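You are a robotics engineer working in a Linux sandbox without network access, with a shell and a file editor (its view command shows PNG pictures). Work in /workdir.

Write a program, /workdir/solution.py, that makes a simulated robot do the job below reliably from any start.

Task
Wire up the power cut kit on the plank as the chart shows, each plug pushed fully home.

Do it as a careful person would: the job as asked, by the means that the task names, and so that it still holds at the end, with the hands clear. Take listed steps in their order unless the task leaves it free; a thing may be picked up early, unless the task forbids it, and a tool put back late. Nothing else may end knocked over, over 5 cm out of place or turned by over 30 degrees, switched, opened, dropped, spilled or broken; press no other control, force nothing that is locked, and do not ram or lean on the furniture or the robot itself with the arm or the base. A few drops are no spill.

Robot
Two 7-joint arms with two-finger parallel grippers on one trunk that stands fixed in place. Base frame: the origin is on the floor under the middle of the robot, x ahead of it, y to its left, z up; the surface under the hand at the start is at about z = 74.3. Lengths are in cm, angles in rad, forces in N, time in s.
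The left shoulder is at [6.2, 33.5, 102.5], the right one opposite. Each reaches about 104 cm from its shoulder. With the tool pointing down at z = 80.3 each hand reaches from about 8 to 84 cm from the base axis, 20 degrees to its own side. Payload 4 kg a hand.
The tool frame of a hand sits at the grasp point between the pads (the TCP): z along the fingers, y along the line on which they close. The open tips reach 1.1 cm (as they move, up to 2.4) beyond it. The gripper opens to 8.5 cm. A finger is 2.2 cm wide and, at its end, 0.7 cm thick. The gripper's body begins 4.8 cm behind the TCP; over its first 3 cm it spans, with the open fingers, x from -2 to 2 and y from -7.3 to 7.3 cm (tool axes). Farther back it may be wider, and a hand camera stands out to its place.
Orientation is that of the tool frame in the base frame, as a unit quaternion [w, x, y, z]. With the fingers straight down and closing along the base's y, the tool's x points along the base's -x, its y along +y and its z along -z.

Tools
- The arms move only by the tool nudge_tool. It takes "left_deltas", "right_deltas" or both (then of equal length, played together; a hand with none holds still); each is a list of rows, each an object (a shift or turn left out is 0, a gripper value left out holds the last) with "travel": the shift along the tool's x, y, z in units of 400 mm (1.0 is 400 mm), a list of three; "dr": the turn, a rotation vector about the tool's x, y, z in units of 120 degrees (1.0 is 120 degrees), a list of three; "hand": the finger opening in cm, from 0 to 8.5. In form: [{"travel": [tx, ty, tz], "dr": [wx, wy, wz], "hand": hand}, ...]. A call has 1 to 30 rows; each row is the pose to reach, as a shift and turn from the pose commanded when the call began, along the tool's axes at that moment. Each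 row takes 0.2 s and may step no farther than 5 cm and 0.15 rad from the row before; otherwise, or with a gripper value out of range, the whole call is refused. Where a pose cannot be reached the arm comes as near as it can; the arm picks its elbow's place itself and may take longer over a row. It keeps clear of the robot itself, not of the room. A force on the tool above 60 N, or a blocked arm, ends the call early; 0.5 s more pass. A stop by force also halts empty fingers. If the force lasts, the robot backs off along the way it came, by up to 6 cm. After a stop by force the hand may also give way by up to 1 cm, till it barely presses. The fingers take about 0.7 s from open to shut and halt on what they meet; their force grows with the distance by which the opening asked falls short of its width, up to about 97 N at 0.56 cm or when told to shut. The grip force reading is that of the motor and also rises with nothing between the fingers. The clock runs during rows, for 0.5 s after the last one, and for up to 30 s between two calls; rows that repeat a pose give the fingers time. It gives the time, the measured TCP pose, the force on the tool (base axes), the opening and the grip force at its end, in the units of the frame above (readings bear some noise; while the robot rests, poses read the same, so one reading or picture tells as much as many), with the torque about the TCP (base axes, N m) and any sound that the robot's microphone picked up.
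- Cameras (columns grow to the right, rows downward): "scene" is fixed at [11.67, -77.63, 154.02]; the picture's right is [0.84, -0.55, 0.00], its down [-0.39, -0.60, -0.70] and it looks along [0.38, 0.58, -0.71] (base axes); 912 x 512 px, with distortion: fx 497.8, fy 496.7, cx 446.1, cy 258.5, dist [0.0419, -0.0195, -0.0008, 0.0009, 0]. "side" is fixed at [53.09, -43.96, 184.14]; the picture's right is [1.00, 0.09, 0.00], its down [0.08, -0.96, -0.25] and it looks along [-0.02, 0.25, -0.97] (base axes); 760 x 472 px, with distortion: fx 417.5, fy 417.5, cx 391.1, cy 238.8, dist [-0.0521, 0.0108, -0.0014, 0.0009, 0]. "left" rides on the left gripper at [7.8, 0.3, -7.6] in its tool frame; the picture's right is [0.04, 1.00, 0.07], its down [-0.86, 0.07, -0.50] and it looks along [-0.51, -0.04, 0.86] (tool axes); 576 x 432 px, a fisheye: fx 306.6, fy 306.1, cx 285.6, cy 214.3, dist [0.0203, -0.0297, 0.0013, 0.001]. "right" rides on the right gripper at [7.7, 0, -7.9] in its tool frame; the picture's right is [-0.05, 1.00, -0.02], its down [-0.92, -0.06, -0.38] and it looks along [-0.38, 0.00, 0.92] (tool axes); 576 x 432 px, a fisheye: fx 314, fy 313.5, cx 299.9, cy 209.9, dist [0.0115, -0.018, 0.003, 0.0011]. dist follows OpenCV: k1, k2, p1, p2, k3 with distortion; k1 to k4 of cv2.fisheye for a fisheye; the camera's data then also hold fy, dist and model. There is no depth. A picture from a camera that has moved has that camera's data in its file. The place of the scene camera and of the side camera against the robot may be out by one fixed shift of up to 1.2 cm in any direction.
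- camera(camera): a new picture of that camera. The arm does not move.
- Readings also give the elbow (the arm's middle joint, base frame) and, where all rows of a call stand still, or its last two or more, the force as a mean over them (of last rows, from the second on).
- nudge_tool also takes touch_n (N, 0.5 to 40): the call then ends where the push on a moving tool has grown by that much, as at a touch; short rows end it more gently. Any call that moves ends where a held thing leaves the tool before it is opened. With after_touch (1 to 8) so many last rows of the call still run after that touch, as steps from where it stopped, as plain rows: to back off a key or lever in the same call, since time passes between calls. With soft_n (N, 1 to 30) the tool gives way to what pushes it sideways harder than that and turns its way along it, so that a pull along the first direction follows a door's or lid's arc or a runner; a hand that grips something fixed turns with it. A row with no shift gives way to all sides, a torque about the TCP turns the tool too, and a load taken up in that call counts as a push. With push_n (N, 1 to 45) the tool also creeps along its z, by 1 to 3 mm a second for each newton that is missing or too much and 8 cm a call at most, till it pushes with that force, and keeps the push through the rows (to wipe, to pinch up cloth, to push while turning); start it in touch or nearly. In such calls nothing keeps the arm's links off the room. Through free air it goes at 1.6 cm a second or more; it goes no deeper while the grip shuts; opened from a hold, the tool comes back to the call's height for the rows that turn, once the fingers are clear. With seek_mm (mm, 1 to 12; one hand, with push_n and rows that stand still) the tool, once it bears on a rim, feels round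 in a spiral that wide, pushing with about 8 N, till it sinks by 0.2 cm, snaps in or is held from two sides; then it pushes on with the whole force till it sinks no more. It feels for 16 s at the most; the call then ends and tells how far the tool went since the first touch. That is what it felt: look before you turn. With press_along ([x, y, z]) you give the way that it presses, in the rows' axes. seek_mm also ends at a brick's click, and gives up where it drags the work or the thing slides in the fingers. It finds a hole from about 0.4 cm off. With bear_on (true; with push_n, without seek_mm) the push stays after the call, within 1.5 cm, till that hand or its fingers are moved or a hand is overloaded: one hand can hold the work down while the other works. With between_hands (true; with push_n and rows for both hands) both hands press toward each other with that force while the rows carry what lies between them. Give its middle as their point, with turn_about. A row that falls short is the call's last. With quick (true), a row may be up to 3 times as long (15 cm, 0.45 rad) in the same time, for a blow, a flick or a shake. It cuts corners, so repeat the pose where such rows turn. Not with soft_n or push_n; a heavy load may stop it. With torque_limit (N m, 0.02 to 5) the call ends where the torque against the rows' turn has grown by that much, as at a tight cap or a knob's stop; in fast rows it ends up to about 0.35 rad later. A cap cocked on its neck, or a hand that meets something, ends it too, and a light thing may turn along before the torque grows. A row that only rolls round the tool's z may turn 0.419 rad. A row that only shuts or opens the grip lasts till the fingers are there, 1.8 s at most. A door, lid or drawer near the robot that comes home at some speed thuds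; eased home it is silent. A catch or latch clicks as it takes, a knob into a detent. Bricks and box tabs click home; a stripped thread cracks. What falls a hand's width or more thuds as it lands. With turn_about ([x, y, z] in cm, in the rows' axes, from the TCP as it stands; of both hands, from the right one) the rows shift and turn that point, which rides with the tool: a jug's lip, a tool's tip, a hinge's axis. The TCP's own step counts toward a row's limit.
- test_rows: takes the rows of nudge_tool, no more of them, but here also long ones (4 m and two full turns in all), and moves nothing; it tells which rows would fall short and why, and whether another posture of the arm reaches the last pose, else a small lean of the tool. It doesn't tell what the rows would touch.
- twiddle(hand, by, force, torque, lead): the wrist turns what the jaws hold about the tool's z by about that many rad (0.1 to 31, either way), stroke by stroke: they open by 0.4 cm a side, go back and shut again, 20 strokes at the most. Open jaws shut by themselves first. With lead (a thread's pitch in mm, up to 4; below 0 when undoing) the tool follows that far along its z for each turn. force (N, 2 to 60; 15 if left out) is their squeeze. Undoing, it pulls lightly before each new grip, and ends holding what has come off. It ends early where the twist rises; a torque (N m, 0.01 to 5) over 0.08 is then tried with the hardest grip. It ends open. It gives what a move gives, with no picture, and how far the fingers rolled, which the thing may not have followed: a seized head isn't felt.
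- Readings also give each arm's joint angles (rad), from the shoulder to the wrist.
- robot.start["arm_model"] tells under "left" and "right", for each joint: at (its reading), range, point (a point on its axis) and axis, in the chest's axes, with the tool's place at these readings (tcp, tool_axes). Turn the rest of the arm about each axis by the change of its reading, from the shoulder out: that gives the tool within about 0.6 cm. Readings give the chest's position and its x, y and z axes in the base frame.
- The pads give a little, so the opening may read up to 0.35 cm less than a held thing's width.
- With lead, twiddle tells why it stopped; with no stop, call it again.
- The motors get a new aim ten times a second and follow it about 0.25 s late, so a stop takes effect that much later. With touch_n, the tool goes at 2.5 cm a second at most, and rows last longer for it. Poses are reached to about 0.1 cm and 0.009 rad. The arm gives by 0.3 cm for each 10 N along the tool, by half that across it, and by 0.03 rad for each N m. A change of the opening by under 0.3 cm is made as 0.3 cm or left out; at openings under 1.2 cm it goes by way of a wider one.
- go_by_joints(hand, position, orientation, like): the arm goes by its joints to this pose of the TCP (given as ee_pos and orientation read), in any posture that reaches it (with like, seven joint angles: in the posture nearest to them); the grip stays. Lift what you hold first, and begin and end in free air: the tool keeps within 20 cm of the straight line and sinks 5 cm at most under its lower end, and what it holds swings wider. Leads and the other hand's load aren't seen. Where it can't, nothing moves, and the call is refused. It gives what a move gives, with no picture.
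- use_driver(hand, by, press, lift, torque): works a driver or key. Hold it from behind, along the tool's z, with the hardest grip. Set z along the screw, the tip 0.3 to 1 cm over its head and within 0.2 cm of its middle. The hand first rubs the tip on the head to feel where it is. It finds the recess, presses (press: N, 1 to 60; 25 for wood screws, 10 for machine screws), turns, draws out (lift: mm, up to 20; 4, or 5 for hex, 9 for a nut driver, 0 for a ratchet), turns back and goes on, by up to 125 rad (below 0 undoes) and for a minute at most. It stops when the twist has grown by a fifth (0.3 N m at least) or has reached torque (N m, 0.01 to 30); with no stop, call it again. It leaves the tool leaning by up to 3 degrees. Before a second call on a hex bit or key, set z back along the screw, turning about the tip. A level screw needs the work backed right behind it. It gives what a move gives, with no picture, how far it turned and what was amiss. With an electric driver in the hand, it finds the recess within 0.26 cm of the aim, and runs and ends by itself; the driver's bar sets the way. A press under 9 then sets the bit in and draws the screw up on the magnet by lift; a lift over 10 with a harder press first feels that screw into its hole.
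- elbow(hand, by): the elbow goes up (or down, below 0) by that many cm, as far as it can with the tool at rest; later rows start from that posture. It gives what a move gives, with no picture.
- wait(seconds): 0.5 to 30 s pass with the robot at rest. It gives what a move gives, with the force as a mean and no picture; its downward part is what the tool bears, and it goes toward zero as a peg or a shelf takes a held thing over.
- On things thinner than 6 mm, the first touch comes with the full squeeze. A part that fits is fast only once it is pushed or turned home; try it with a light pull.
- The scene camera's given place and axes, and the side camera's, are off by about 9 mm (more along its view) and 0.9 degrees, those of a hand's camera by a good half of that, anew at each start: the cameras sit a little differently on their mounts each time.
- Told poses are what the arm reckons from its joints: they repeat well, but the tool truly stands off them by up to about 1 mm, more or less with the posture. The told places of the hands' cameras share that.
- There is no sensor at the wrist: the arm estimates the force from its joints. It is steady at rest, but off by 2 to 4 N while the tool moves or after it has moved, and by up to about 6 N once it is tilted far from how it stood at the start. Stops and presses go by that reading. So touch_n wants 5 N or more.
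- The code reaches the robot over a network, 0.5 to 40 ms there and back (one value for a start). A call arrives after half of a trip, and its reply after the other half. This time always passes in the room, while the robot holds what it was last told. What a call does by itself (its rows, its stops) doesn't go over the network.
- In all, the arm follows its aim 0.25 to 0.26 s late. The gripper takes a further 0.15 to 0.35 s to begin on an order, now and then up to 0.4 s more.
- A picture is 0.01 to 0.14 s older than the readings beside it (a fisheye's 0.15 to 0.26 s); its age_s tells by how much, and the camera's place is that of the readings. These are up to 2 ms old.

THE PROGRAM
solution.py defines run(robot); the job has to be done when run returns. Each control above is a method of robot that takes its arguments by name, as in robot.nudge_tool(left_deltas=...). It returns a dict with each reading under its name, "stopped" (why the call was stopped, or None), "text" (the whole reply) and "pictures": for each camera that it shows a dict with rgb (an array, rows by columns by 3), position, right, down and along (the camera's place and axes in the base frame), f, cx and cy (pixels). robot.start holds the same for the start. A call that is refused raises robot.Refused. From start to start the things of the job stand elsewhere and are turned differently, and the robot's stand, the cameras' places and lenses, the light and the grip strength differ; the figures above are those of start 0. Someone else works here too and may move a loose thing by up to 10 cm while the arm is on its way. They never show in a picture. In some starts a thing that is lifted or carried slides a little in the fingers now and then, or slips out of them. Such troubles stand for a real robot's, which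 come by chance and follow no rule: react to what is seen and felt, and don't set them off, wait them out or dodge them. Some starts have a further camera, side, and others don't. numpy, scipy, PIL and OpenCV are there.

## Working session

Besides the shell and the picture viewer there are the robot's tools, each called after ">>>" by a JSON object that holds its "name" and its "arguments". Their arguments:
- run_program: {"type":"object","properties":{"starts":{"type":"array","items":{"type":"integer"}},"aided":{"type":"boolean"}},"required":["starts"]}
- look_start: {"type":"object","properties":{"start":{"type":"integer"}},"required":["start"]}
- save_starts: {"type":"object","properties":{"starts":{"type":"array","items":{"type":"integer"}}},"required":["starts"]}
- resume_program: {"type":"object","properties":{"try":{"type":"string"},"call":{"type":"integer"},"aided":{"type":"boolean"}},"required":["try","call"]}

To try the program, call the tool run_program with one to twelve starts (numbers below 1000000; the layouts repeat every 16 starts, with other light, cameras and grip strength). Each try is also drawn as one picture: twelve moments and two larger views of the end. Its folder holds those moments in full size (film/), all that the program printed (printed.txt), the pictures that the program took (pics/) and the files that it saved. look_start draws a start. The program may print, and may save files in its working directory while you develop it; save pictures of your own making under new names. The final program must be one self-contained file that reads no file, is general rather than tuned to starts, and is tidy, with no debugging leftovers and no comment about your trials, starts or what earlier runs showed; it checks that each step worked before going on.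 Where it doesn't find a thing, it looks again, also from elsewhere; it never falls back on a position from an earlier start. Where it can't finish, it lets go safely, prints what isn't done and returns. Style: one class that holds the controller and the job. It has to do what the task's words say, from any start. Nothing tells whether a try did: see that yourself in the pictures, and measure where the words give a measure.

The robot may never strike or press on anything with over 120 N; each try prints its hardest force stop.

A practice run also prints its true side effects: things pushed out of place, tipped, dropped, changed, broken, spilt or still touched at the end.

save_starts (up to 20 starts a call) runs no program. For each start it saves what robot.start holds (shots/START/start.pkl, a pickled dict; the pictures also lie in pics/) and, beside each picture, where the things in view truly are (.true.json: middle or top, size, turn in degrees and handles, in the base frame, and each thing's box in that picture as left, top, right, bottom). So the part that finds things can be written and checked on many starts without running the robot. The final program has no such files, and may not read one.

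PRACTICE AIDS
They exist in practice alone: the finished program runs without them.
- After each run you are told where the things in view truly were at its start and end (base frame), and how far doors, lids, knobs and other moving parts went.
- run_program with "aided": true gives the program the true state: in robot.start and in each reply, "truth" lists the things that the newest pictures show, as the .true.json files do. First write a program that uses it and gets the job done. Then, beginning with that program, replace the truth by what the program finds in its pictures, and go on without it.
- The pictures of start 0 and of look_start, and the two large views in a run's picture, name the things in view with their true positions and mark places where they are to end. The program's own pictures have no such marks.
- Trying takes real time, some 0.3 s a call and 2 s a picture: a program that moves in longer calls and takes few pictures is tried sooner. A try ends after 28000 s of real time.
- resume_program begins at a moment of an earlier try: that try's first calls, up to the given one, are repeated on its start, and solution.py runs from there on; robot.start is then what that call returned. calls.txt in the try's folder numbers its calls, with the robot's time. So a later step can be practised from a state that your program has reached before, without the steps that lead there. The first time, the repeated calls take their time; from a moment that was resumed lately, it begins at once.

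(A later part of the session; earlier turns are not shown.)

View /workdir/v/a.png

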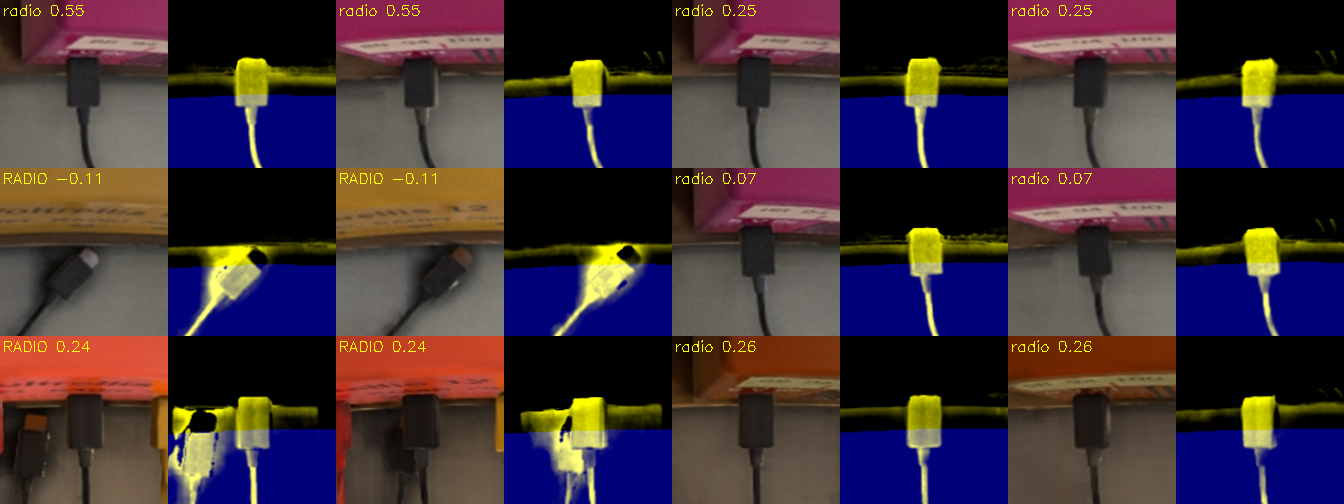

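```bash
cd /workdir && ls && wc -l src/* && cat src/00_head.py src/10_geom.py src/20_arms.py
```

```text
cam.py
cv.py
dev.py
e.py
e1.py
e2.py
e3.py
ed.py
lib0.py
mkexp.py
montage.py
pics
runs
sec.sh
shots
solution.py
src
src_v0
src_v1
start0
sv.py
t1.py
t10.py
t11.py
t12.py
t13.py
t14.py
t15.py
t16.py
t17.py
t18.py
t19.py
t2.py
t20.py
t21.py
t22.py
t23.py
t24.py
t3.py
t4.py
t5.py
t6.py
t7.py
t8.py
t9.py
v
   95 src/00_head.py
   78 src/10_geom.py
  180 src/20_arms.py
   45 src/30_cam.py
   50 src/40_kit.py
  111 src/45_sock.py
  218 src/50_leads.py
  146 src/60_plan.py
  269 src/70_work.py
   81 src/collect.py
   35 src/collect1.py
   77 src/collect2.py
   87 src/devrun.py
   27 src/exp_head.py
   20 src/exp_rock.py
   30 src/exp_tip.py
    4 src/final.py
 1553 total
"""Wires up the power cut kit: five leads, each from the battery unit to its device.

Lengths are in cm, angles in rad, forces in N.

Kit frame: its origin lies on the table under the battery unit's middle socket, x points into
the sockets, y runs to the left along the plank, z is up.
Hand pose: [x, y, z, heading, lean, roll] in the base frame. At zero angles the fingers point
down with the camera on the +x side; lean swings the fingers toward the heading, roll turns
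the hand about the heading.
Plug pose: [x, y, z, heading, pitch, roll] of the middle of the plug's body, tip toward the heading.
"""
from itertools import product

import cv2
import numpy as np
from scipy.optimize import least_squares
from scipy.spatial.transform import Rotation

HANDS = ("left", "right")
UP = np.array([0.0, 0.0, 1.0])
DEG = np.pi / 180

# The chart: each lead's two sockets, the left one first.
CHART = {"red": ("solar panel", "PANEL"), "black": ("radio", "RADIO"),
         "yellow": ("PHONES", "phone dock"), "green": ("LAMP 1", "green lamp"),
         "blue": ("LAMP 2", "blue lamp")}
LEAD_OF = {name: lead for lead, names in CHART.items() for name in names}

# The leads: hue, its spread and the colour's strength; half the length, width and height of a plug's body.
LEAD_TINTS = {"red": (0, 25, 0.45), "yellow": (52, 22, 0.6), "green": (135, 45, 0.25), "blue": (222, 35, 0.45)}
FLAT_LEADS = ("black", "yellow")
FLAT_BODY, ROUND_BODY = (1.2, 0.83, 0.49), (1.25, 0.6, 0.6)
TIP_LENGTH, SEATED = 2.22, 1.27  # from the middle of the body to the tip, and to the socket's mouth when home
CABLE = 0.4
LEAD_REACH = 29.0  # from a socket, with slack to spare

# The kit's build: each socket's place along the plank, and boxes (front, right, back, left, top) round its parts.
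SOCKETS = {"solar panel": 37.5, "radio": 24.0, "PANEL": 9.0, "RADIO": 4.5, "PHONES": 0.0,
           "LAMP 1": -4.5, "LAMP 2": -9.0, "phone dock": -19.6, "green lamp": -30.2, "blue lamp": -40.3}
SOCKET_HEIGHT = 4.75
KIT_BOXES = np.array([(-1.3, -48, 12, 46, 1.7), (0, 33.5, 7, 41.5, 7.5), (1.5, 30, 13, 45, 12), (4, 30, 13, 45, 16),
                      (8, 30, 13, 45, 20), (0, 16, 6, 26.5, 11.8), (3, 15, 5, 18.5, 24), (0, -12.2, 11, 12.2, 11.4),
                      (4, -8, 8, 8, 14), (0, -23.5, 9, -15.5, 10.7), (0, -33.8, 7, -27, 9), (1.2, -33, 6, -27.6, 16),
                      (0, -44.3, 7, -37.4, 9), (1.2, -43.5, 6, -38, 16), (21, -65, 40, 65, 60)])
TABLE_GUESS = 74.3
PLANK_FRONT, TABLE_FRONT, TABLE_SIDE = -1.8, -30.0, 62.5

# The hand: balls (x, y, z, radius in the tool frame) round its body, wrist and camera.
HAND_BALLS = np.array([(0, -4.1, -6.3, 2.3), (0, 4.1, -6.3, 2.3), (0, 0, -6.5, 3), (0, 0, -10.5, 4.4),
                       (0, 0, -15, 4.7), (0, 0, -20, 4.7), (0, 0, -25, 5), (0, 0, -31, 6),
                       (7.8, 0, -7.7, 2.5), (5, 0, -10, 2.5), (5, -2.5, -18, 3), (5, 2.5, -18, 3)])
FINGER_WIDTH, FINGER_THICKNESS, FINGER_REACH = 2.2, 0.7, 2.4
WIDE_OPEN, EMPTY = 8.5, 0.02
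WRIST_LENGTH = 31.0
WRIST_REACH = (27.0, 72.0)
SIGHT_LINE = 12 * DEG  # off the fingers' direction, where the camera sees past them

# The grasp for plugging in: the hand's lean, and the TCP's place from the middle of the plug's body.
LEAN = 30 * DEG
GRASP_OFFSET = np.array([-1.3, 0, 2.1])
NOSE_UP = 3 * DEG  # makes up for the wrist's give under the push
HOVER, CARRY_HEIGHT, STANDOFF = 4.0, 9.0, 1.3
PUSHES = ((18, 3), (27, 4.5), (36, 5), (44, 6))  # each with the degrees of rocking
SEAT_GAP = 0.4  # the most that a plug seems to stand out when it is home

CELL = 0.15  # of the top views
OUTLINE = 60  # points on a plug's outline
PLUG_MATCH = 0.9  # the least match of a plug on a top view
CROWDED = 0.5  # the least colour that counts as something in the fingers' way
ROUNDS = 60


class KitWirer:
    """The controller of both arms and the job."""

    def __init__(self, robot):
        self.robot = robot
        self.now = robot.start
        self.sounds = ""
        self.plugged = {}  # for each socket with a plug in it, the gap at which it was last seen
        self.setbacks = {lead: [] for lead in CHART}
        self.kit_origin = None
        self.kit_views = []
        self.table = TABLE_GUESS
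        self.shoulder, self.aim, self.mount, self.mount_error = {}, {}, {}, {}
        for hand in HANDS:
            model = robot.start["arm_model"][hand]
            self.shoulder[hand] = np.add(model["point"][1], robot.start["chest position"])
            wrist_roll = model["at"][6] * model["axis"][6][2]
            self.aim[hand] = self.measured(hand, near=wrist_roll)
            place, axes = self.aim[hand][:3], self.tool_axes(self.aim[hand])
            picture = robot.start["pictures"][hand]
            self.mount[hand] = axes.T @ (picture["position"] - place)
            self.mount_error[hand] = np.zeros(6)

    # ------------------------------------------------------------------ geometry

    @staticmethod
    def wrap(angle, near=0.0):
        return (angle - near + np.pi) % (2 * np.pi) - np.pi + near

    @staticmethod
    def grid(*axes):
        return np.stack(np.meshgrid(*axes, indexing="ij"), -1).reshape(-1, len(axes)).astype(float)

    @staticmethod
    def turn(heading, pitch=0.0, roll=0.0):
        """Axes (as columns: ahead, left, up) of something with these angles."""
        (a, b, c), (sa, sb, sc) = np.cos([heading, pitch, roll]), np.sin([heading, pitch, roll])
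        return (np.array([[a, -sa, 0], [sa, a, 0], [0, 0, 1]]) @ np.array([[1, 0, 0], [0, c, -sc], [0, sc, c]])
                @ np.array([[b, 0, -sb], [0, 1, 0], [sb, 0, b]]))

    def tool_axes(self, pose):
        return self.turn(*pose[3:]) * [1, -1, -1]

    def plug_axes(self, pose):
        return self.turn(*pose[3:5]) @ self.turn(0, 0, pose[5])

    def to_base(self, points):
        return self.kit_origin + np.asarray(points, float) @ self.turn(self.kit_heading).T

    def to_kit(self, points):
        return (np.asarray(points, float) - self.kit_origin) @ self.turn(self.kit_heading)

    def shifted(self, pose, way):
        """The pose, shifted along the kit's axes."""
        return pose + np.r_[self.turn(self.kit_heading) @ way, 0, 0, 0]

    def at_height(self, pose, height):
        return np.r_[pose[:2], self.table + height, pose[3:]]

    @staticmethod
    def apart(first, second):
        """The level distance between places or poses."""
        return np.linalg.norm(first[..., :2] - second[..., :2], axis=-1)

    @staticmethod
    def between(poses, step):
        """Small steps through the poses, after the first one."""
        steps = []
        for start, end in zip(poses, poses[1:]):
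            way = end - start
            swing = np.hypot(abs(way[3]) + 0.6 * abs(way[4]), np.hypot(way[4], way[5]))
            count = int(np.ceil(max(np.linalg.norm(way[:3]) / step, swing / 0.14, 1)))
            steps += [start + way * (k + 1) / count for k in range(count)]
        return steps

    def clearance(self, pose, opening):
        """How far the hand stays from the kit and the plugs in it."""
        if self.kit_origin is None:
            return np.inf
        fingers = [(0, side * (opening / 2 + out), z, radius)
                   for side in (-1, 1) for out, z, radius in ((0, 1.5, 1.1), (0.5, -1, 1.5), (1.4, -3.5, 2))]
        balls = np.r_[HAND_BALLS, fingers]
        boxes = np.array([*KIT_BOXES, *((-4.5, SOCKETS[name] - 0.7, 0, SOCKETS[name] + 0.7, 5.3) for name in self.plugged)])
        places = self.to_kit(pose[:3] + balls[:, :3] @ self.tool_axes(pose).T)[:, None]
        nearest = np.clip(places, np.pad(boxes[:, :2], ((0, 0), (0, 1))), boxes[:, 2:])
        return (np.linalg.norm(places - nearest, axis=2) - balls[:, 3:]).min()

    def free_way(self, poses, opening):
        return all(self.clearance(pose, opening) > 0.2 for pose in self.between(poses, 2))

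    def fingertips(self, pose, opening, width=0.0):
        """Points that the ends of the fingers sweep as they shut from the opening to the width."""
        aside = np.linspace(width / 2, opening / 2 + FINGER_THICKNESS, 8)
        points = self.grid(np.linspace(-0.5, 0.5, 11) * FINGER_WIDTH, np.r_[-aside, aside], [FINGER_REACH])
        return pose[:3] + points @ self.tool_axes(pose).T

    def off_table(self, pose, opening, gap=0.09):
        """The pose, raised as far as the fingertips need to keep the gap to the table."""
        lowest = self.fingertips(pose, opening)[:, 2].min()
        return self.shifted(pose, UP * max(self.table + gap - lowest, 0))

    # ---------------------------------------------------------------------- arms

    def call(self, control, **arguments):
        """Uses a control of the robot and notes its readings. A refused call counts as one that was stopped."""
        try:
            reply = getattr(self.robot, control)(**arguments)
        except self.robot.Refused as refusal:
            reply = {"stopped": f"refused: {refusal}"}
        self.now = {**self.now, **reply}
        self.sounds += str(reply.get("heard") or "")
        return reply

    def heard(self, sound):
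        """Whether the microphone has picked up the sound since the last time of asking."""
        found, self.sounds = sound in self.sounds, self.sounds.replace(sound, "")
        return found

    def measured(self, hand, near=None):
        w, x, y, z = self.now[hand + "_orientation"]
        axes = Rotation.from_quat([x, y, z, w]).as_matrix() * [1, -1, -1]
        heading = self.wrap(np.arctan2(-axes[0, 1], axes[1, 1]), self.aim[hand][3] if near is None else near)
        return np.r_[self.now[hand + "_ee_pos"], heading, np.arctan2(axes[2, 0], axes[2, 2]), np.arcsin(axes[2, 1])]

    def force(self, hand):
        return np.array(self.now[hand + "_force"], float)

    def opening(self, hand):
        return self.now[hand + "_opening"]

    def bearing(self, hand, place):
        way = place[:2] - self.shoulder[hand][:2]
        return np.arctan2(way[1], way[0])

    def rows(self, hand, poses):
        """The poses as rows of nudge_tool."""
        start, axes = self.aim[hand][:3], self.tool_axes(self.aim[hand])
        return [{"travel": (axes.T @ (pose[:3] - start) / 40).tolist(),
                 "dr": (Rotation.from_matrix(axes.T @ self.tool_axes(pose)).as_rotvec() / (120 * DEG)).tolist()}
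                for pose in poses]

    def move(self, hand, *targets, step=4.0, opening=None, **options):
        """Goes through the poses on straight lines. Tells whether it got there without a stop."""
        poses = self.between([self.aim[hand], *targets], step)
        for first in range(0, len(poses), 30):
            part = poses[first:first + 30]
            rows = self.rows(hand, part)
            if opening is not None:
                rows = [dict(row, hand=float(opening)) for row in rows]
            stopped = self.call("nudge_tool", **{hand + "_deltas": rows}, **options)["stopped"]
            self.aim[hand] = part[-1]
            miss = self.measured(hand) - part[-1]
            if stopped or np.linalg.norm(miss[:3]) > 0.6 + 0.07 * np.linalg.norm(self.force(hand)) or np.linalg.norm(miss[3:]) > 0.08:
                self.aim[hand] = self.measured(hand, near=part[len(part) // 2][3])
                return False
        return True

    def settle(self, hand):
        """Lets the free hand come to rest, and keeps its aim in step with where it is."""
        self.call("wait", seconds=0.7)
        miss = self.measured(hand) - self.aim[hand]
        self.aim[hand] = self.aim[hand] + miss * np.where(np.abs(miss) > [0.12] * 3 + [0.01] * 3, 0.9, 0.3)

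    def grip(self, hand, opening):
        self.call("nudge_tool", **{hand + "_deltas": [{"hand": float(opening)}]})
        return self.opening(hand)

    def chain(self, hand, joints):
        """The tool's place and axes at these joint angles, and how each joint moves it."""
        model = self.robot.start["arm_model"][hand]
        axes, shift, points, ways = np.eye(3), np.array(self.now["chest position"], float), [], []
        for point, axis, angle in zip(np.array(model["point"]), np.array(model["axis"]), joints - model["at"]):
            points.append(axes @ point + shift)
            ways.append(axes @ axis)
            turn = cv2.Rodrigues(axis * angle)[0]
            shift, axes = shift + axes @ (point - turn @ point), axes @ turn
        place = axes @ model["tcp"] + shift
        rates = np.hstack([np.cross(ways, place - points) / 30, ways]).T
        return place, axes @ np.transpose(model["tool_axes"]), rates

    def posture(self, hand, pose):
        """Joint angles with the elbow up that reach the pose with room to spare, or None."""
        model, axes = self.robot.start["arm_model"][hand], self.tool_axes(pose)
        wrist = pose[:3] - WRIST_LENGTH * axes[:, 2]
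        if not WRIST_REACH[0] < np.linalg.norm(wrist - self.shoulder[hand]) < WRIST_REACH[1]:
            return None
        bearing = self.bearing(hand, wrist)
        joints = np.array([model["axis"][0][2] * bearing, 0.7, 0, 1.5, 0, 0.9,
                           model["axis"][6][2] * (pose[3] - bearing)])
        for count in range(24):
            place, turned, rates = self.chain(hand, joints)
            miss = np.r_[(pose[:3] - place) / 30, cv2.Rodrigues(axes @ turned.T)[0].ravel()]
            pull = -joints * [0, 0, 0.5, 0, 0.15, 0, 0] * (count < 18)
            change = pull + rates.T @ np.linalg.solve(rates @ rates.T + 1e-3 * np.eye(6), miss - rates @ pull)
            joints = joints + change / max(1.0, np.abs(change).max() / 0.4)
        low, high = np.transpose(model["range"])
        spare = min((joints - low).min(), (high - joints).min())
        return joints if np.linalg.norm(miss) < 0.01 and spare > 0.08 else None

    def unwound(self, hand, pose):
        """The pose with its heading in the turn that the wrist can make."""
        pose = np.array(pose, float)
        pose[3] = self.wrap(pose[3], self.bearing(hand, pose[:3] - WRIST_LENGTH * self.tool_axes(pose)[:, 2]))
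        return pose

    def straighten(self, hand, pose):
        """Takes the empty hand to the pose by its joints, into the posture with the elbow up."""
        joints = self.posture(hand, pose)
        if joints is None:
            return False
        x, y, z, w = Rotation.from_matrix(self.tool_axes(pose)).as_quat()
        self.call("go_by_joints", hand=hand, position=pose[:3].tolist(), orientation=[w, x, y, z], like=joints.tolist())
        self.aim[hand] = self.unwound(hand, self.measured(hand)) if self.now["stopped"] else pose.copy()
        return not self.now["stopped"]

    def contorted(self, hand):
        joints = self.posture(hand, self.aim[hand])
        return joints is None or np.abs(joints - self.now[hand + "_joint angles"]).max() > 1.0

    def reachable(self, hand, pose, opening):
        return self.clearance(pose, opening) > 0.3 and self.posture(hand, pose) is not None

    def nearest_hands(self, place):
        return sorted(HANDS, key=lambda hand: self.apart(self.shoulder[hand], place))

    def rest_pose(self, hand):
        x, y = self.shoulder[hand][:2]
        return np.array([x + 30, y + 14 * np.sign(y), self.table + 34, 0, 0, 0])

    def park(self, hand):
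        """Takes the empty hand out of the way, and unwinds its arm there if need be."""
        pose = self.rest_pose(hand)
        if np.abs(self.aim[hand] - pose).max() > 2 or abs(self.aim[hand][3]) > 0.1:
            self.move(hand, *self.over_the_top(hand, pose), step=4.8)
            self.unwind(hand)

    def unwind(self, hand):
        """Brings a contorted arm to rest with its elbow up. A flipped wrist turns back best while it is straight."""
        pose = self.rest_pose(hand)
        if self.contorted(hand) and not self.straighten(hand, pose):
            stretched = np.r_[self.shoulder[hand][:2] + [52, 0], self.table + 42, 0, 60 * DEG, 0]
            self.move(hand, stretched)
            self.straighten(hand, stretched)
            self.move(hand, pose)

    def over_the_top(self, hand, pose):
        """A way for the empty hand to the pose, above the leads and clear of the kit."""
        for height in (11, 16, 22, 28):
            way = [self.at_height(end, max(height, end[2] - self.table)) for end in (self.aim[hand], pose)]
            if self.free_way(way, WIDE_OPEN):
                break
        return way + [pose]

    def travel(self, hand, pose, opening):
        """Takes the empty hand to the pose, with the other hand out of its way."""
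        self.park(HANDS[hand == "left"])
        for last_try in (False, True):
            rise, *way = self.over_the_top(hand, pose)
            if rise[2] > self.aim[hand][2] + 1:
                self.move(hand, rise)
            if self.move(hand, *way, step=4.8, opening=opening) and (last_try or not self.contorted(hand)):
                return True
            self.park(hand)
        return False

    def looking_at(self, hand, place, target, heading):
        """The hand pose that shows the target to its camera at the place; all in the kit frame."""
        way = np.subtract(target, place) @ self.turn(heading)
        lean = np.arcsin(way[0] / np.linalg.norm(way)) + SIGHT_LINE
        pose = np.r_[self.to_base(place), self.kit_heading + heading, lean, np.arctan2(way[1], -way[2])]
        pose[:3] -= self.tool_axes(pose) @ self.mount[hand]
        return self.unwound(hand, pose)

    def look_from(self, hand, place, target, *headings):
        """A list with the picture taken from there at the first heading that serves; empty if none does."""
        for heading in headings:
            pose = self.looking_at(hand, place, target, heading)
            if self.reachable(hand, pose, WIDE_OPEN) and self.travel(hand, pose, WIDE_OPEN):
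                return [self.look(hand)]
        return []
```

```bash
cd /workdir && cat src/70_work.py src/final.py src/devrun.py
```

```text
    # ------------------------------------------------------------------ handling

    def close_views(self, plug, name):
        """Pictures of a plug from above and from both sides, as far as the kit leaves room."""
        target, heading, views = self.to_kit(plug[:3]), plug[3] - self.kit_heading, []
        hands = self.nearest_hands(self.socket[name])
        hands.sort(key=lambda hand: self.posture(hand, self.plug_grasp(hand, plug, 2)) is None)
        for hand, (aside, height) in product(hands, ((10, 19), (0, 20), (-10, 19), (8, 30), (-8, 30))):
            if len(views) < 3:
                views += self.look_from(hand, target + self.turn(heading) @ [0, aside, height], target, heading, 0)
        return views

    def take(self, hand, grasp):
        """Lowers the hand from above the grasp and shuts it. Tells how far above the grasp it was held up."""
        if self.move(hand, self.shifted(grasp, 1.5 * UP), step=1.5, touch_n=8):
            self.move(hand, grasp, step=0.3, touch_n=7)
        self.grip(hand, 0)
        return self.measured(hand)[2] - grasp[2]

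    def drawn_back(self, pose):
        """The pose, drawn up and back along the fingers until they are clear of a plug."""
        return pose + np.r_[UP - 4 * self.tool_axes(pose)[:, 2], 0, 0, 0]

    def let_go(self, hand):
        self.grip(hand, min(max(self.opening(hand), 0.6) + 1.0, WIDE_OPEN))
        self.settle(hand)
        self.move(hand, self.drawn_back(self.aim[hand]), step=1.5)

    def carry(self, hand, goal):
        """Carries what the hand holds to the goal, minding the pull of its cable."""
        return self.move(hand, *self.carry_way(self.aim[hand], goal), step=2.5, touch_n=14) and self.opening(hand) > EMPTY

    def lay_down(self, hand):
        """Lowers what the hand holds onto the table just there, clear of the kit, and lets go."""
        if self.opening(hand) > EMPTY:
            out = self.to_kit(self.aim[hand][:3])[0]
            above = self.shifted(self.aim[hand], [np.clip(out, -24, -11) - out, 0, 0])
            self.move(hand, above, self.off_table(self.at_height(above, 0), 3, 0.6), step=1.5, touch_n=12)
        self.let_go(hand)

    def put_at(self, hand, lead, goal):
        """Lays the held lead down at the goal. A flat plug that is held on edge is tipped onto its face."""
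        if lead in FLAT_LEADS and abs(self.opening(hand) - 2 * FLAT_BODY[2]) < 0.2:
            tipped = [self.off_table(np.r_[goal[:4], 0, roll], 2, 1.0) for roll in (45 * DEG, -45 * DEG)]
            goal = next((pose for pose in tipped if self.reachable(hand, pose, 3)), goal)
        if self.opening(hand) > EMPTY and not self.carry(hand, goal) and self.aim[hand][2] > goal[2] + 1.5:
            self.lay_down(hand)
        else:
            self.let_go(hand)

    def put_aside(self, hand, name):
        """Lays a plug that is held for plugging in on a free spot."""
        spot = self.free_spot(name, self.at_height(self.aim[hand], 0), 1.3)
        self.put_at(hand, LEAD_OF[name], self.off_table(np.r_[spot[:4], LEAN, 0], 3, 0.5))

    def shift(self, views, plug, name, whole):
        """Moves an awkward plug to where it can be taken well."""
        plan = self.plan_shift(views, plug, name, whole)
        if plan is None:
            self.setbacks[LEAD_OF[name]].append(plug)
            return
        hand, grasp, opening, goal = plan
        if self.travel(hand, self.shifted(grasp, HOVER * UP), opening):
            self.settle(hand)
            self.take(hand, grasp)
            self.put_at(hand, LEAD_OF[name], goal)

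    # ---------------------------------------------------------------- plugging in

    def tip_place(self, hand, name, tip):
        """Where the held plug's tip is from the socket's mouth, along the kit's axes."""
        pose = self.measured(hand)
        return (pose[:3] + self.tool_axes(pose) @ tip - self.socket[name]) @ self.turn(self.kit_heading)

    def press(self, hand, rows, push, uphill, **options):
        """Presses toward the sockets, a little uphill because the arm sags under the push."""
        way = self.turn(self.kit_heading) @ [1, 0, uphill] @ self.tool_axes(self.aim[hand])
        self.call("nudge_tool", **{hand + "_deltas": rows}, push_n=push, press_along=way.tolist(), **options)
        self.aim[hand] = self.measured(hand)

    def bend_wrist(self, hand, least):
        """Lowers the elbow if the wrist is so straight that the arm could not tilt the hand smoothly."""
        if abs(self.now[hand + "_joint angles"][5]) < least:
            self.call("elbow", hand=hand, by=-7)

    def rock(self, hand, name, tip, push, degrees):
        """Presses the plug in while rocking it up and down about its tip, so that it does not wedge."""
        self.bend_wrist(hand, 0.3)
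        square = self.at_socket(name, tip, self.tip_place(hand, name, tip))
        if np.abs(square - self.aim[hand])[3:].max() > DEG:
            self.move(hand, square)
        rows = [{"dr": [0, float(np.sin(phase)) * degrees / 120, 0]} for phase in np.arange(1, 17) * np.pi / 4]
        self.press(hand, rows, push, 0.35, turn_about=tip.tolist())

    def relax(self, hand, free):
        """Gives way until the force on the hand is as it was in free air."""
        for _ in range(3):
            along, aside, up = force = (self.force(hand) - free) @ self.turn(self.kit_heading)
            if np.linalg.norm(force) < 4:
                break
            self.move(hand, self.shifted(self.aim[hand], [0.05 * along, 0.07 * aside, 0.06 * up + 0.018 * along]))
            self.aim[hand] = self.measured(hand)

    def withdraw(self, hand, name, tip, free):
        """Draws the held plug straight out of the socket's mouth."""
        for _ in range(10):
            if self.tip_place(hand, name, tip)[0] < -0.6:
                break
            _, aside, up = (self.force(hand) - free) @ self.turn(self.kit_heading)
            self.move(hand, self.shifted(self.aim[hand], [-0.5, 0.05 * aside, 0.04 * up - 0.1]), step=0.25)
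        self.settle(hand)

    def entered(self, hand, name, tip):
        """Whether the plug is still held, with its tip inside the socket."""
        mouth = 0.05 if LEAD_OF[name] in FLAT_LEADS else 0.2
        return self.opening(hand) > 0.9 and self.tip_place(hand, name, tip)[0] > mouth

    def push_home(self, hand, name, tip, free):
        """Pushes ever harder until the plug snaps in, then once more so that it bottoms. Tells whether it did."""
        for push, degrees in PUSHES:
            self.rock(hand, name, tip, push, degrees)
            self.relax(hand, free)
            if self.heard("snap"):
                self.rock(hand, name, tip, max(push, 27), 2)
                self.relax(hand, free)
                return True
            if not self.entered(hand, name, tip):
                break
        return False

    def insert(self, hand, name, tip):
        """Finds the socket with the plug that is held before it and pushes it home. Tells whether it snapped in."""
        for rise, seek in ((0, False), (0, True), (0.5, True), (-0.5, True)):
            self.bend_wrist(hand, 0.6)
            self.settle(hand)
            free = self.force(hand)
            self.heard("snap")
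            self.move(hand, *(self.at_socket(name, tip, (x, 0, rise)) for x in (-0.7, -0.2)), step=0.4, touch_n=8)
            if seek:
                self.press(hand, [{}] * 3, 10, 0.2, seek_mm=8)
                self.relax(hand, free)
            if self.push_home(hand, name, tip, free):
                return True
            jammed = self.entered(hand, name, tip)
            self.withdraw(hand, name, tip, free)
            if jammed or self.opening(hand) < 0.9:
                break
        return False

    def holds_plug(self, hand, lead):
        """Whether the opening is that of the plug's body: across its sides or, if it is square, its corners."""
        width = 2 * self.body(lead)[1]
        return width - 0.2 < self.opening(hand) < (width + 0.2 if lead in FLAT_LEADS else 1.53 * width)

    def plug_in(self, views, plug, name, hand, opening):
        """Takes the plug, plugs it in and looks whether it sits. The hand ends empty whatever happens."""
        lead = LEAD_OF[name]
        if not self.travel(hand, self.shifted(self.plug_grasp(hand, plug, opening), HOVER * UP), opening):
            return
        above = self.look(hand)
        still_there = self.occupied([above], plug[None, None, :3], [lead]).max() > 0.3
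        plug = self.measure_plug(views + [above], lead, plug) if still_there else None
        if plug is None or abs(self.wrap(plug[3] - self.aim[hand][3])) > 30 * DEG:
            return
        held_up = self.take(hand, self.plug_grasp(hand, plug, opening))
        if held_up > 0.3 or not self.holds_plug(hand, lead):
            self.put_aside(hand, name)
            return
        tip = self.tip_in_hand(self.measured(hand), plug)
        if not self.carry(hand, self.at_socket(name, tip)):
            self.lay_down(hand)
            return
        if self.insert(hand, name, tip):
            self.let_go(hand)
            self.plugged[name] = 0.0
        else:
            self.put_aside(hand, name)
        self.inspect(name)

    def in_socket(self, name, gap):
        """The pose of a plug whose body stands this far out of the socket."""
        return self.shifted(np.r_[self.socket[name], self.kit_heading, 0, 0], [-gap - SEATED, 0, 0])

    def press_again(self, name, gap):
        """Takes hold of a plug that stands out of its socket and pushes it home."""
        hand, plug = self.nearest_hands(self.socket[name])[0], self.in_socket(name, gap)
        grasp = self.plug_grasp(hand, plug, 2.8)
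        if self.travel(hand, self.drawn_back(grasp), 2.8):
            if self.move(hand, grasp, step=0.8, touch_n=8):
                self.settle(hand)
                free = self.force(hand)
                self.grip(hand, 0)
                if self.holds_plug(hand, LEAD_OF[name]):
                    self.push_home(hand, name, self.tip_in_hand(grasp, plug), free)
            self.let_go(hand)

    def seat_gap(self, name):
        """Looks from two sides how far the plug's body stands out of the socket. None if there is no plug in it."""
        lead, hand = LEAD_OF[name], self.nearest_hands(self.socket[name])[0]
        _, y, z = self.to_kit(self.socket[name])
        views = [view for aside in (5, -5) for view in self.look_from(hand, (-2, y + aside, 23), (-2, y, z), 0)]
        if len(views) < 2:
            return self.plugged.get(name)
        patch = self.to_base(self.grid([-2.3, -2.1], y + np.linspace(-0.35, 0.35, 5), [z]))
        colours = [self.sample(view, self.lead_colours(view)[lead], patch[None]) for view in views]
        self.evidence = np.min(colours, 0).mean()
        if self.evidence < (0.15 if name in self.plugged else 0.5):
            return None
        plug, _ = self.fit_plug(views, lead, self.in_socket(name, 0.25), level=True)
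        return (self.in_socket(name, 0) - plug)[:3] @ self.turn(self.kit_heading)[:, 0]

    def inspect(self, name):
        """Notes whether the socket holds its plug, after pressing a doubtful one again."""
        gap = self.seat_gap(name)
        if gap is not None and (gap > SEAT_GAP or name not in self.plugged):
            self.press_again(name, gap)
            gap = self.seat_gap(name)
        self.plugged[name] = gap
        if gap is None:
            del self.plugged[name]

    # ------------------------------------------------------------------- the job

    def find_end(self):
        """The loose end to deal with next, or None. Unless it shows clearly, it is looked for again from elsewhere."""
        for distance, stations in ((12, (12, 36)), (8, (3, 24, 45))):
            self.survey(distance, stations)
            end = self.next_end()
            if end is not None and end[0] >= PLUG_MATCH:
                break
        return end

    def work_on(self, match, end, name):
        """Plugs the loose end in, or else moves it to where that can be done."""
        lead, plan = LEAD_OF[name], None
        views = self.close_views(end, name) if self.sight_socket(name) else []
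        plug = self.measure_plug(views, lead, end) if views and match > 0.6 else None
        if plug is not None and np.abs(plug[4:]).max() < 60 * DEG and not self.tried(lead, plug, 0.5):
            plan = self.plan_plugging(views, plug, name)
        if plan is None:
            self.shift(views, end if plug is None else plug, name, plug is not None)
            return
        self.plug_in(views, plug, name, *plan)
        if name not in self.plugged:
            self.setbacks[lead].append(plug)

    def wire_up(self):
        """Plugs in one end after the other. All sockets are inspected at the end, and after a plug has popped out."""
        for _ in range(ROUNDS):
            end = self.find_end()
            if end is not None:
                self.work_on(*end)
            if self.heard("pop") or len(self.plugged) == len(SOCKETS):
                for name in [name for name in SOCKETS if name in self.plugged]:
                    self.inspect(name)
            if len(self.plugged) == len(SOCKETS):
                break

    def run(self):
        if self.locate_kit():
            self.wire_up()
        else:
            print("The kit and its sockets were not found.")
        for hand in HANDS:
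            self.park(hand)
        for name in SOCKETS:
            if self.plugged.get(name, np.inf) > SEAT_GAP:
                print(f"Not done: the {LEAD_OF[name]} lead is not home in the socket {name}.")


def run(robot):
    KitWirer(robot).run()

import pickle, time
np.set_printoptions(precision=2,suppress=True,linewidth=200)
SABOTAGE=False
class Dev(KitWirer):
    def __init__(k,robot):
        k.LOG=open('log.txt','w'); k.D={'start':{a:b for a,b in robot.start.items()},'ev':[]}; k.S=[]; k.T=[]; k.name=None; k.nok=0
        super().__init__(robot)
    def log(k,*a): print(*a,file=k.LOG,flush=True)
    def kp(k,p): return np.r_[k.to_kit(p[:3]),(p[3]-k.kit_heading)/DEG,p[4:]/DEG] if k.kit_origin is not None else p
    def call(k,c,**kw):
        r=super().call(c,**kw); h=kw.get('hand') or ('left' if 'left_deltas' in kw else 'right'); st=r.get('stopped') or ''; hd=r.get('heard') or ''
        if c=='camera': k.T=[t for t in r.get('truth',[]) if t['name'].endswith('plug')]
        if c not in('wait','camera') or hd:
            k.log('  ',c[:5],h[0],k.kp(k.measured(h)),k.force(h),k.opening(h),k.now['clock'],kw.get('push_n',''),st[:90],hd,'SHORT' if 'out of reach' in r.get('text','') else '','J',np.round(k.now[h+'_joint angles'],1))
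            if 'out of reach' in r.get('text','') and kw.get('push_n'): k.S.append('[short]')
            if st and 'as was asked' not in st and not kw.get('seek_mm'): k.S.append('[noway]' if 'no way' in st else '[STOP %s]'%st[8:80])
        if hd and hd!='snap': k.S.append('[%s]'%hd)
        return r
    def look(k,c):
        v=super().look(c); v['truth']=k.T; v['jpg']=cv2.imencode('.png',v['rgb'])[1]; k.V=getattr(k,'V',[])[-1:]+[v]; return v
    def ev(k,kind,views,*a): k.D['ev'].append((kind,[{x:y for x,y in v.items() if x not in('rgb','leads')} for v in views],*a))
    def survey(k,*a):
        super().survey(*a); k.ev('survey',k.views,dict(k.plugged))
        if a[0]!=12: k.S.append(' again')
    def work_on(k,m,e,n):
        k.name=n; k.log('=====',len([1 for x in k.D['ev'] if x[0]=='survey'])-1,n,round(m,2),k.kp(e)); k.S.append(' '+n.replace(' ','')[:5]+':'); super().work_on(m,e,n)
    def measure_plug(k,V,lead,g):
        p=super().measure_plug(V,lead,g); t=k.near(g,lead); k.ev('close',V,lead,g,p)
        k.log('FIT',len(V),None if p is None else k.kp(p),'true',None if t is None else k.kp(t))
        if p is None: k.S.append('nofit,')
        return p
    def plan_shift(k,V,p,n,w):
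        r=super().plan_shift(V,p,n,w); k.ev('shift',V,n,p,w,r); k.log('SHIFT',r and (r[0],k.kp(r[1]),r[2],k.kp(r[3]))); k.S.append('(%s)'%k.why(V,p,n,w) if r else 'noplan,'); return r
    def why(k,V,p,n,whole):
        w=k.width(LEAD_OF[n],p); g=k.plug_grasp('left',p,w)
        return '-' if not whole else 'edge' if p[5]>1 else 'tilt' if abs(p[4])>60*DEG else 'kit' if k.clearance(g,w+1)<.3 else 'crowd' if k.crowding(V,g,w+.5,w)>=CROWDED else 'reach' if not k.plan_plugging(V,p,n) else 'tried'
    def take(k,h,g):
        r=super().take(h,g); k.log('TAKE',round(r,2),k.opening(h))
        if r>.2 or k.opening(h)<.1: k.S.append('take%.1f/%.1f,'%(r,k.opening(h)))
        return r
    def put_aside(k,h,n):
        k.S.append('aside%.2f,'%k.opening(h)); super().put_aside(h,n)
    def carry(k,h,g):
        r=super().carry(h,g)
        if not r: k.S.append('carryX(%s),'%(k.now['stopped'] or '')[30:44])
        return r
    def rock(k,h,n,tip,push,a):
        super().rock(h,n,tip,push,a); k.log('ROCK',push,k.tip_place(h,n,tip)); k.S.append('.' if a==2 else '%d'%(push//9-2+(push>40)))
    def insert(k,h,n,tip):
        if 'truth' in k.robot.start:
            v=k.look(h); t=k.near(k.aim[h],LEAD_OF[n]); k.ev('held',[v],n,tip)
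            if t is not None: k.log('HELD',n,'tip err',(t[:3]+TIP_LENGTH*k.turn(k.kit_heading,t[4])[:,0]-k.socket[n])@k.turn(k.kit_heading)-k.tip_place(h,n,tip),k.kp(t)[3:5])
        k.nok+=1
        if SABOTAGE and k.nok==1:
            k.S.append('<over edge>'); p=k.at_height(k.aim[h],9); p[4]=0; p=k.shifted(p,[-8,0,0]); q=k.shifted(p,[-40-k.to_kit(p[:3])[0],0,0]); k.move(h,p,q,k.at_height(q,4),step=2.5,touch_n=12); k.grip(h,5); k.move(h,k.at_height(q,16)); k.grip(h,0); return False
        if SABOTAGE and k.nok==6:
            k.S.append('<drop>'); k.grip(h,4); k.settle(h); k.grip(h,0); return False
        r=super().insert(h,n,tip); k.S.append('' if r else 'FAIL,')
        if SABOTAGE and r and k.nok in(3,4,8):
            k.S.append('<half>'); d=k.tip_place(h,n,tip)[0]
            for i in range(20):
                k.move(h,k.shifted(k.aim[h],[-.12,0,-.025]))
                if k.tip_place(h,n,tip)[0]<d-.45: break
            k.aim[h]=k.measured(h); k.relax(h,np.zeros(3))
        return r
    def near(k,p,lead):
        T=[t for t in k.T if t['name'].startswith(lead)]
        if not T: return None
        t=min(T,key=lambda t:np.linalg.norm(np.array(t['centre'])-p[:3])); return np.r_[t['centre'],(t['yaw']+90)*DEG,(t['tilt']-90)*DEG,0]
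    def press_again(k,n,g):
        k.S.append('AGAIN%.2f,'%g); super().press_again(n,g)
    def seat_gap(k,n):
        k.evidence=-1; g=super().seat_gap(n); t=k.near(k.socket[n],LEAD_OF[n]); k.ev('seat',k.V,n,g)
        if g is None and n in k.plugged: k.S.append('GONE,')
        k.log('SEAT',n,'ev %.2f'%k.evidence,g and round(g,2),None if t is None else (t[:3]-k.socket[n])@k.turn(k.kit_heading)); return g
    def wire_up(k):
        if SABOTAGE:
            for n in SOCKETS: k.seat_gap(n)
        super().wire_up()
ROUNDS=32
def run(robot):
    t0=time.time(); k=Dev(robot)
    try: k.run()
    finally:
        k.D['state']={a:getattr(k,a,None) for a in ('kit_heading','table','kit_origin','mount_error','socket','sightings')}
        pickle.dump(k.D,open('data.pkl','wb')); print(''.join(k.S),round(time.time()-t0))
```

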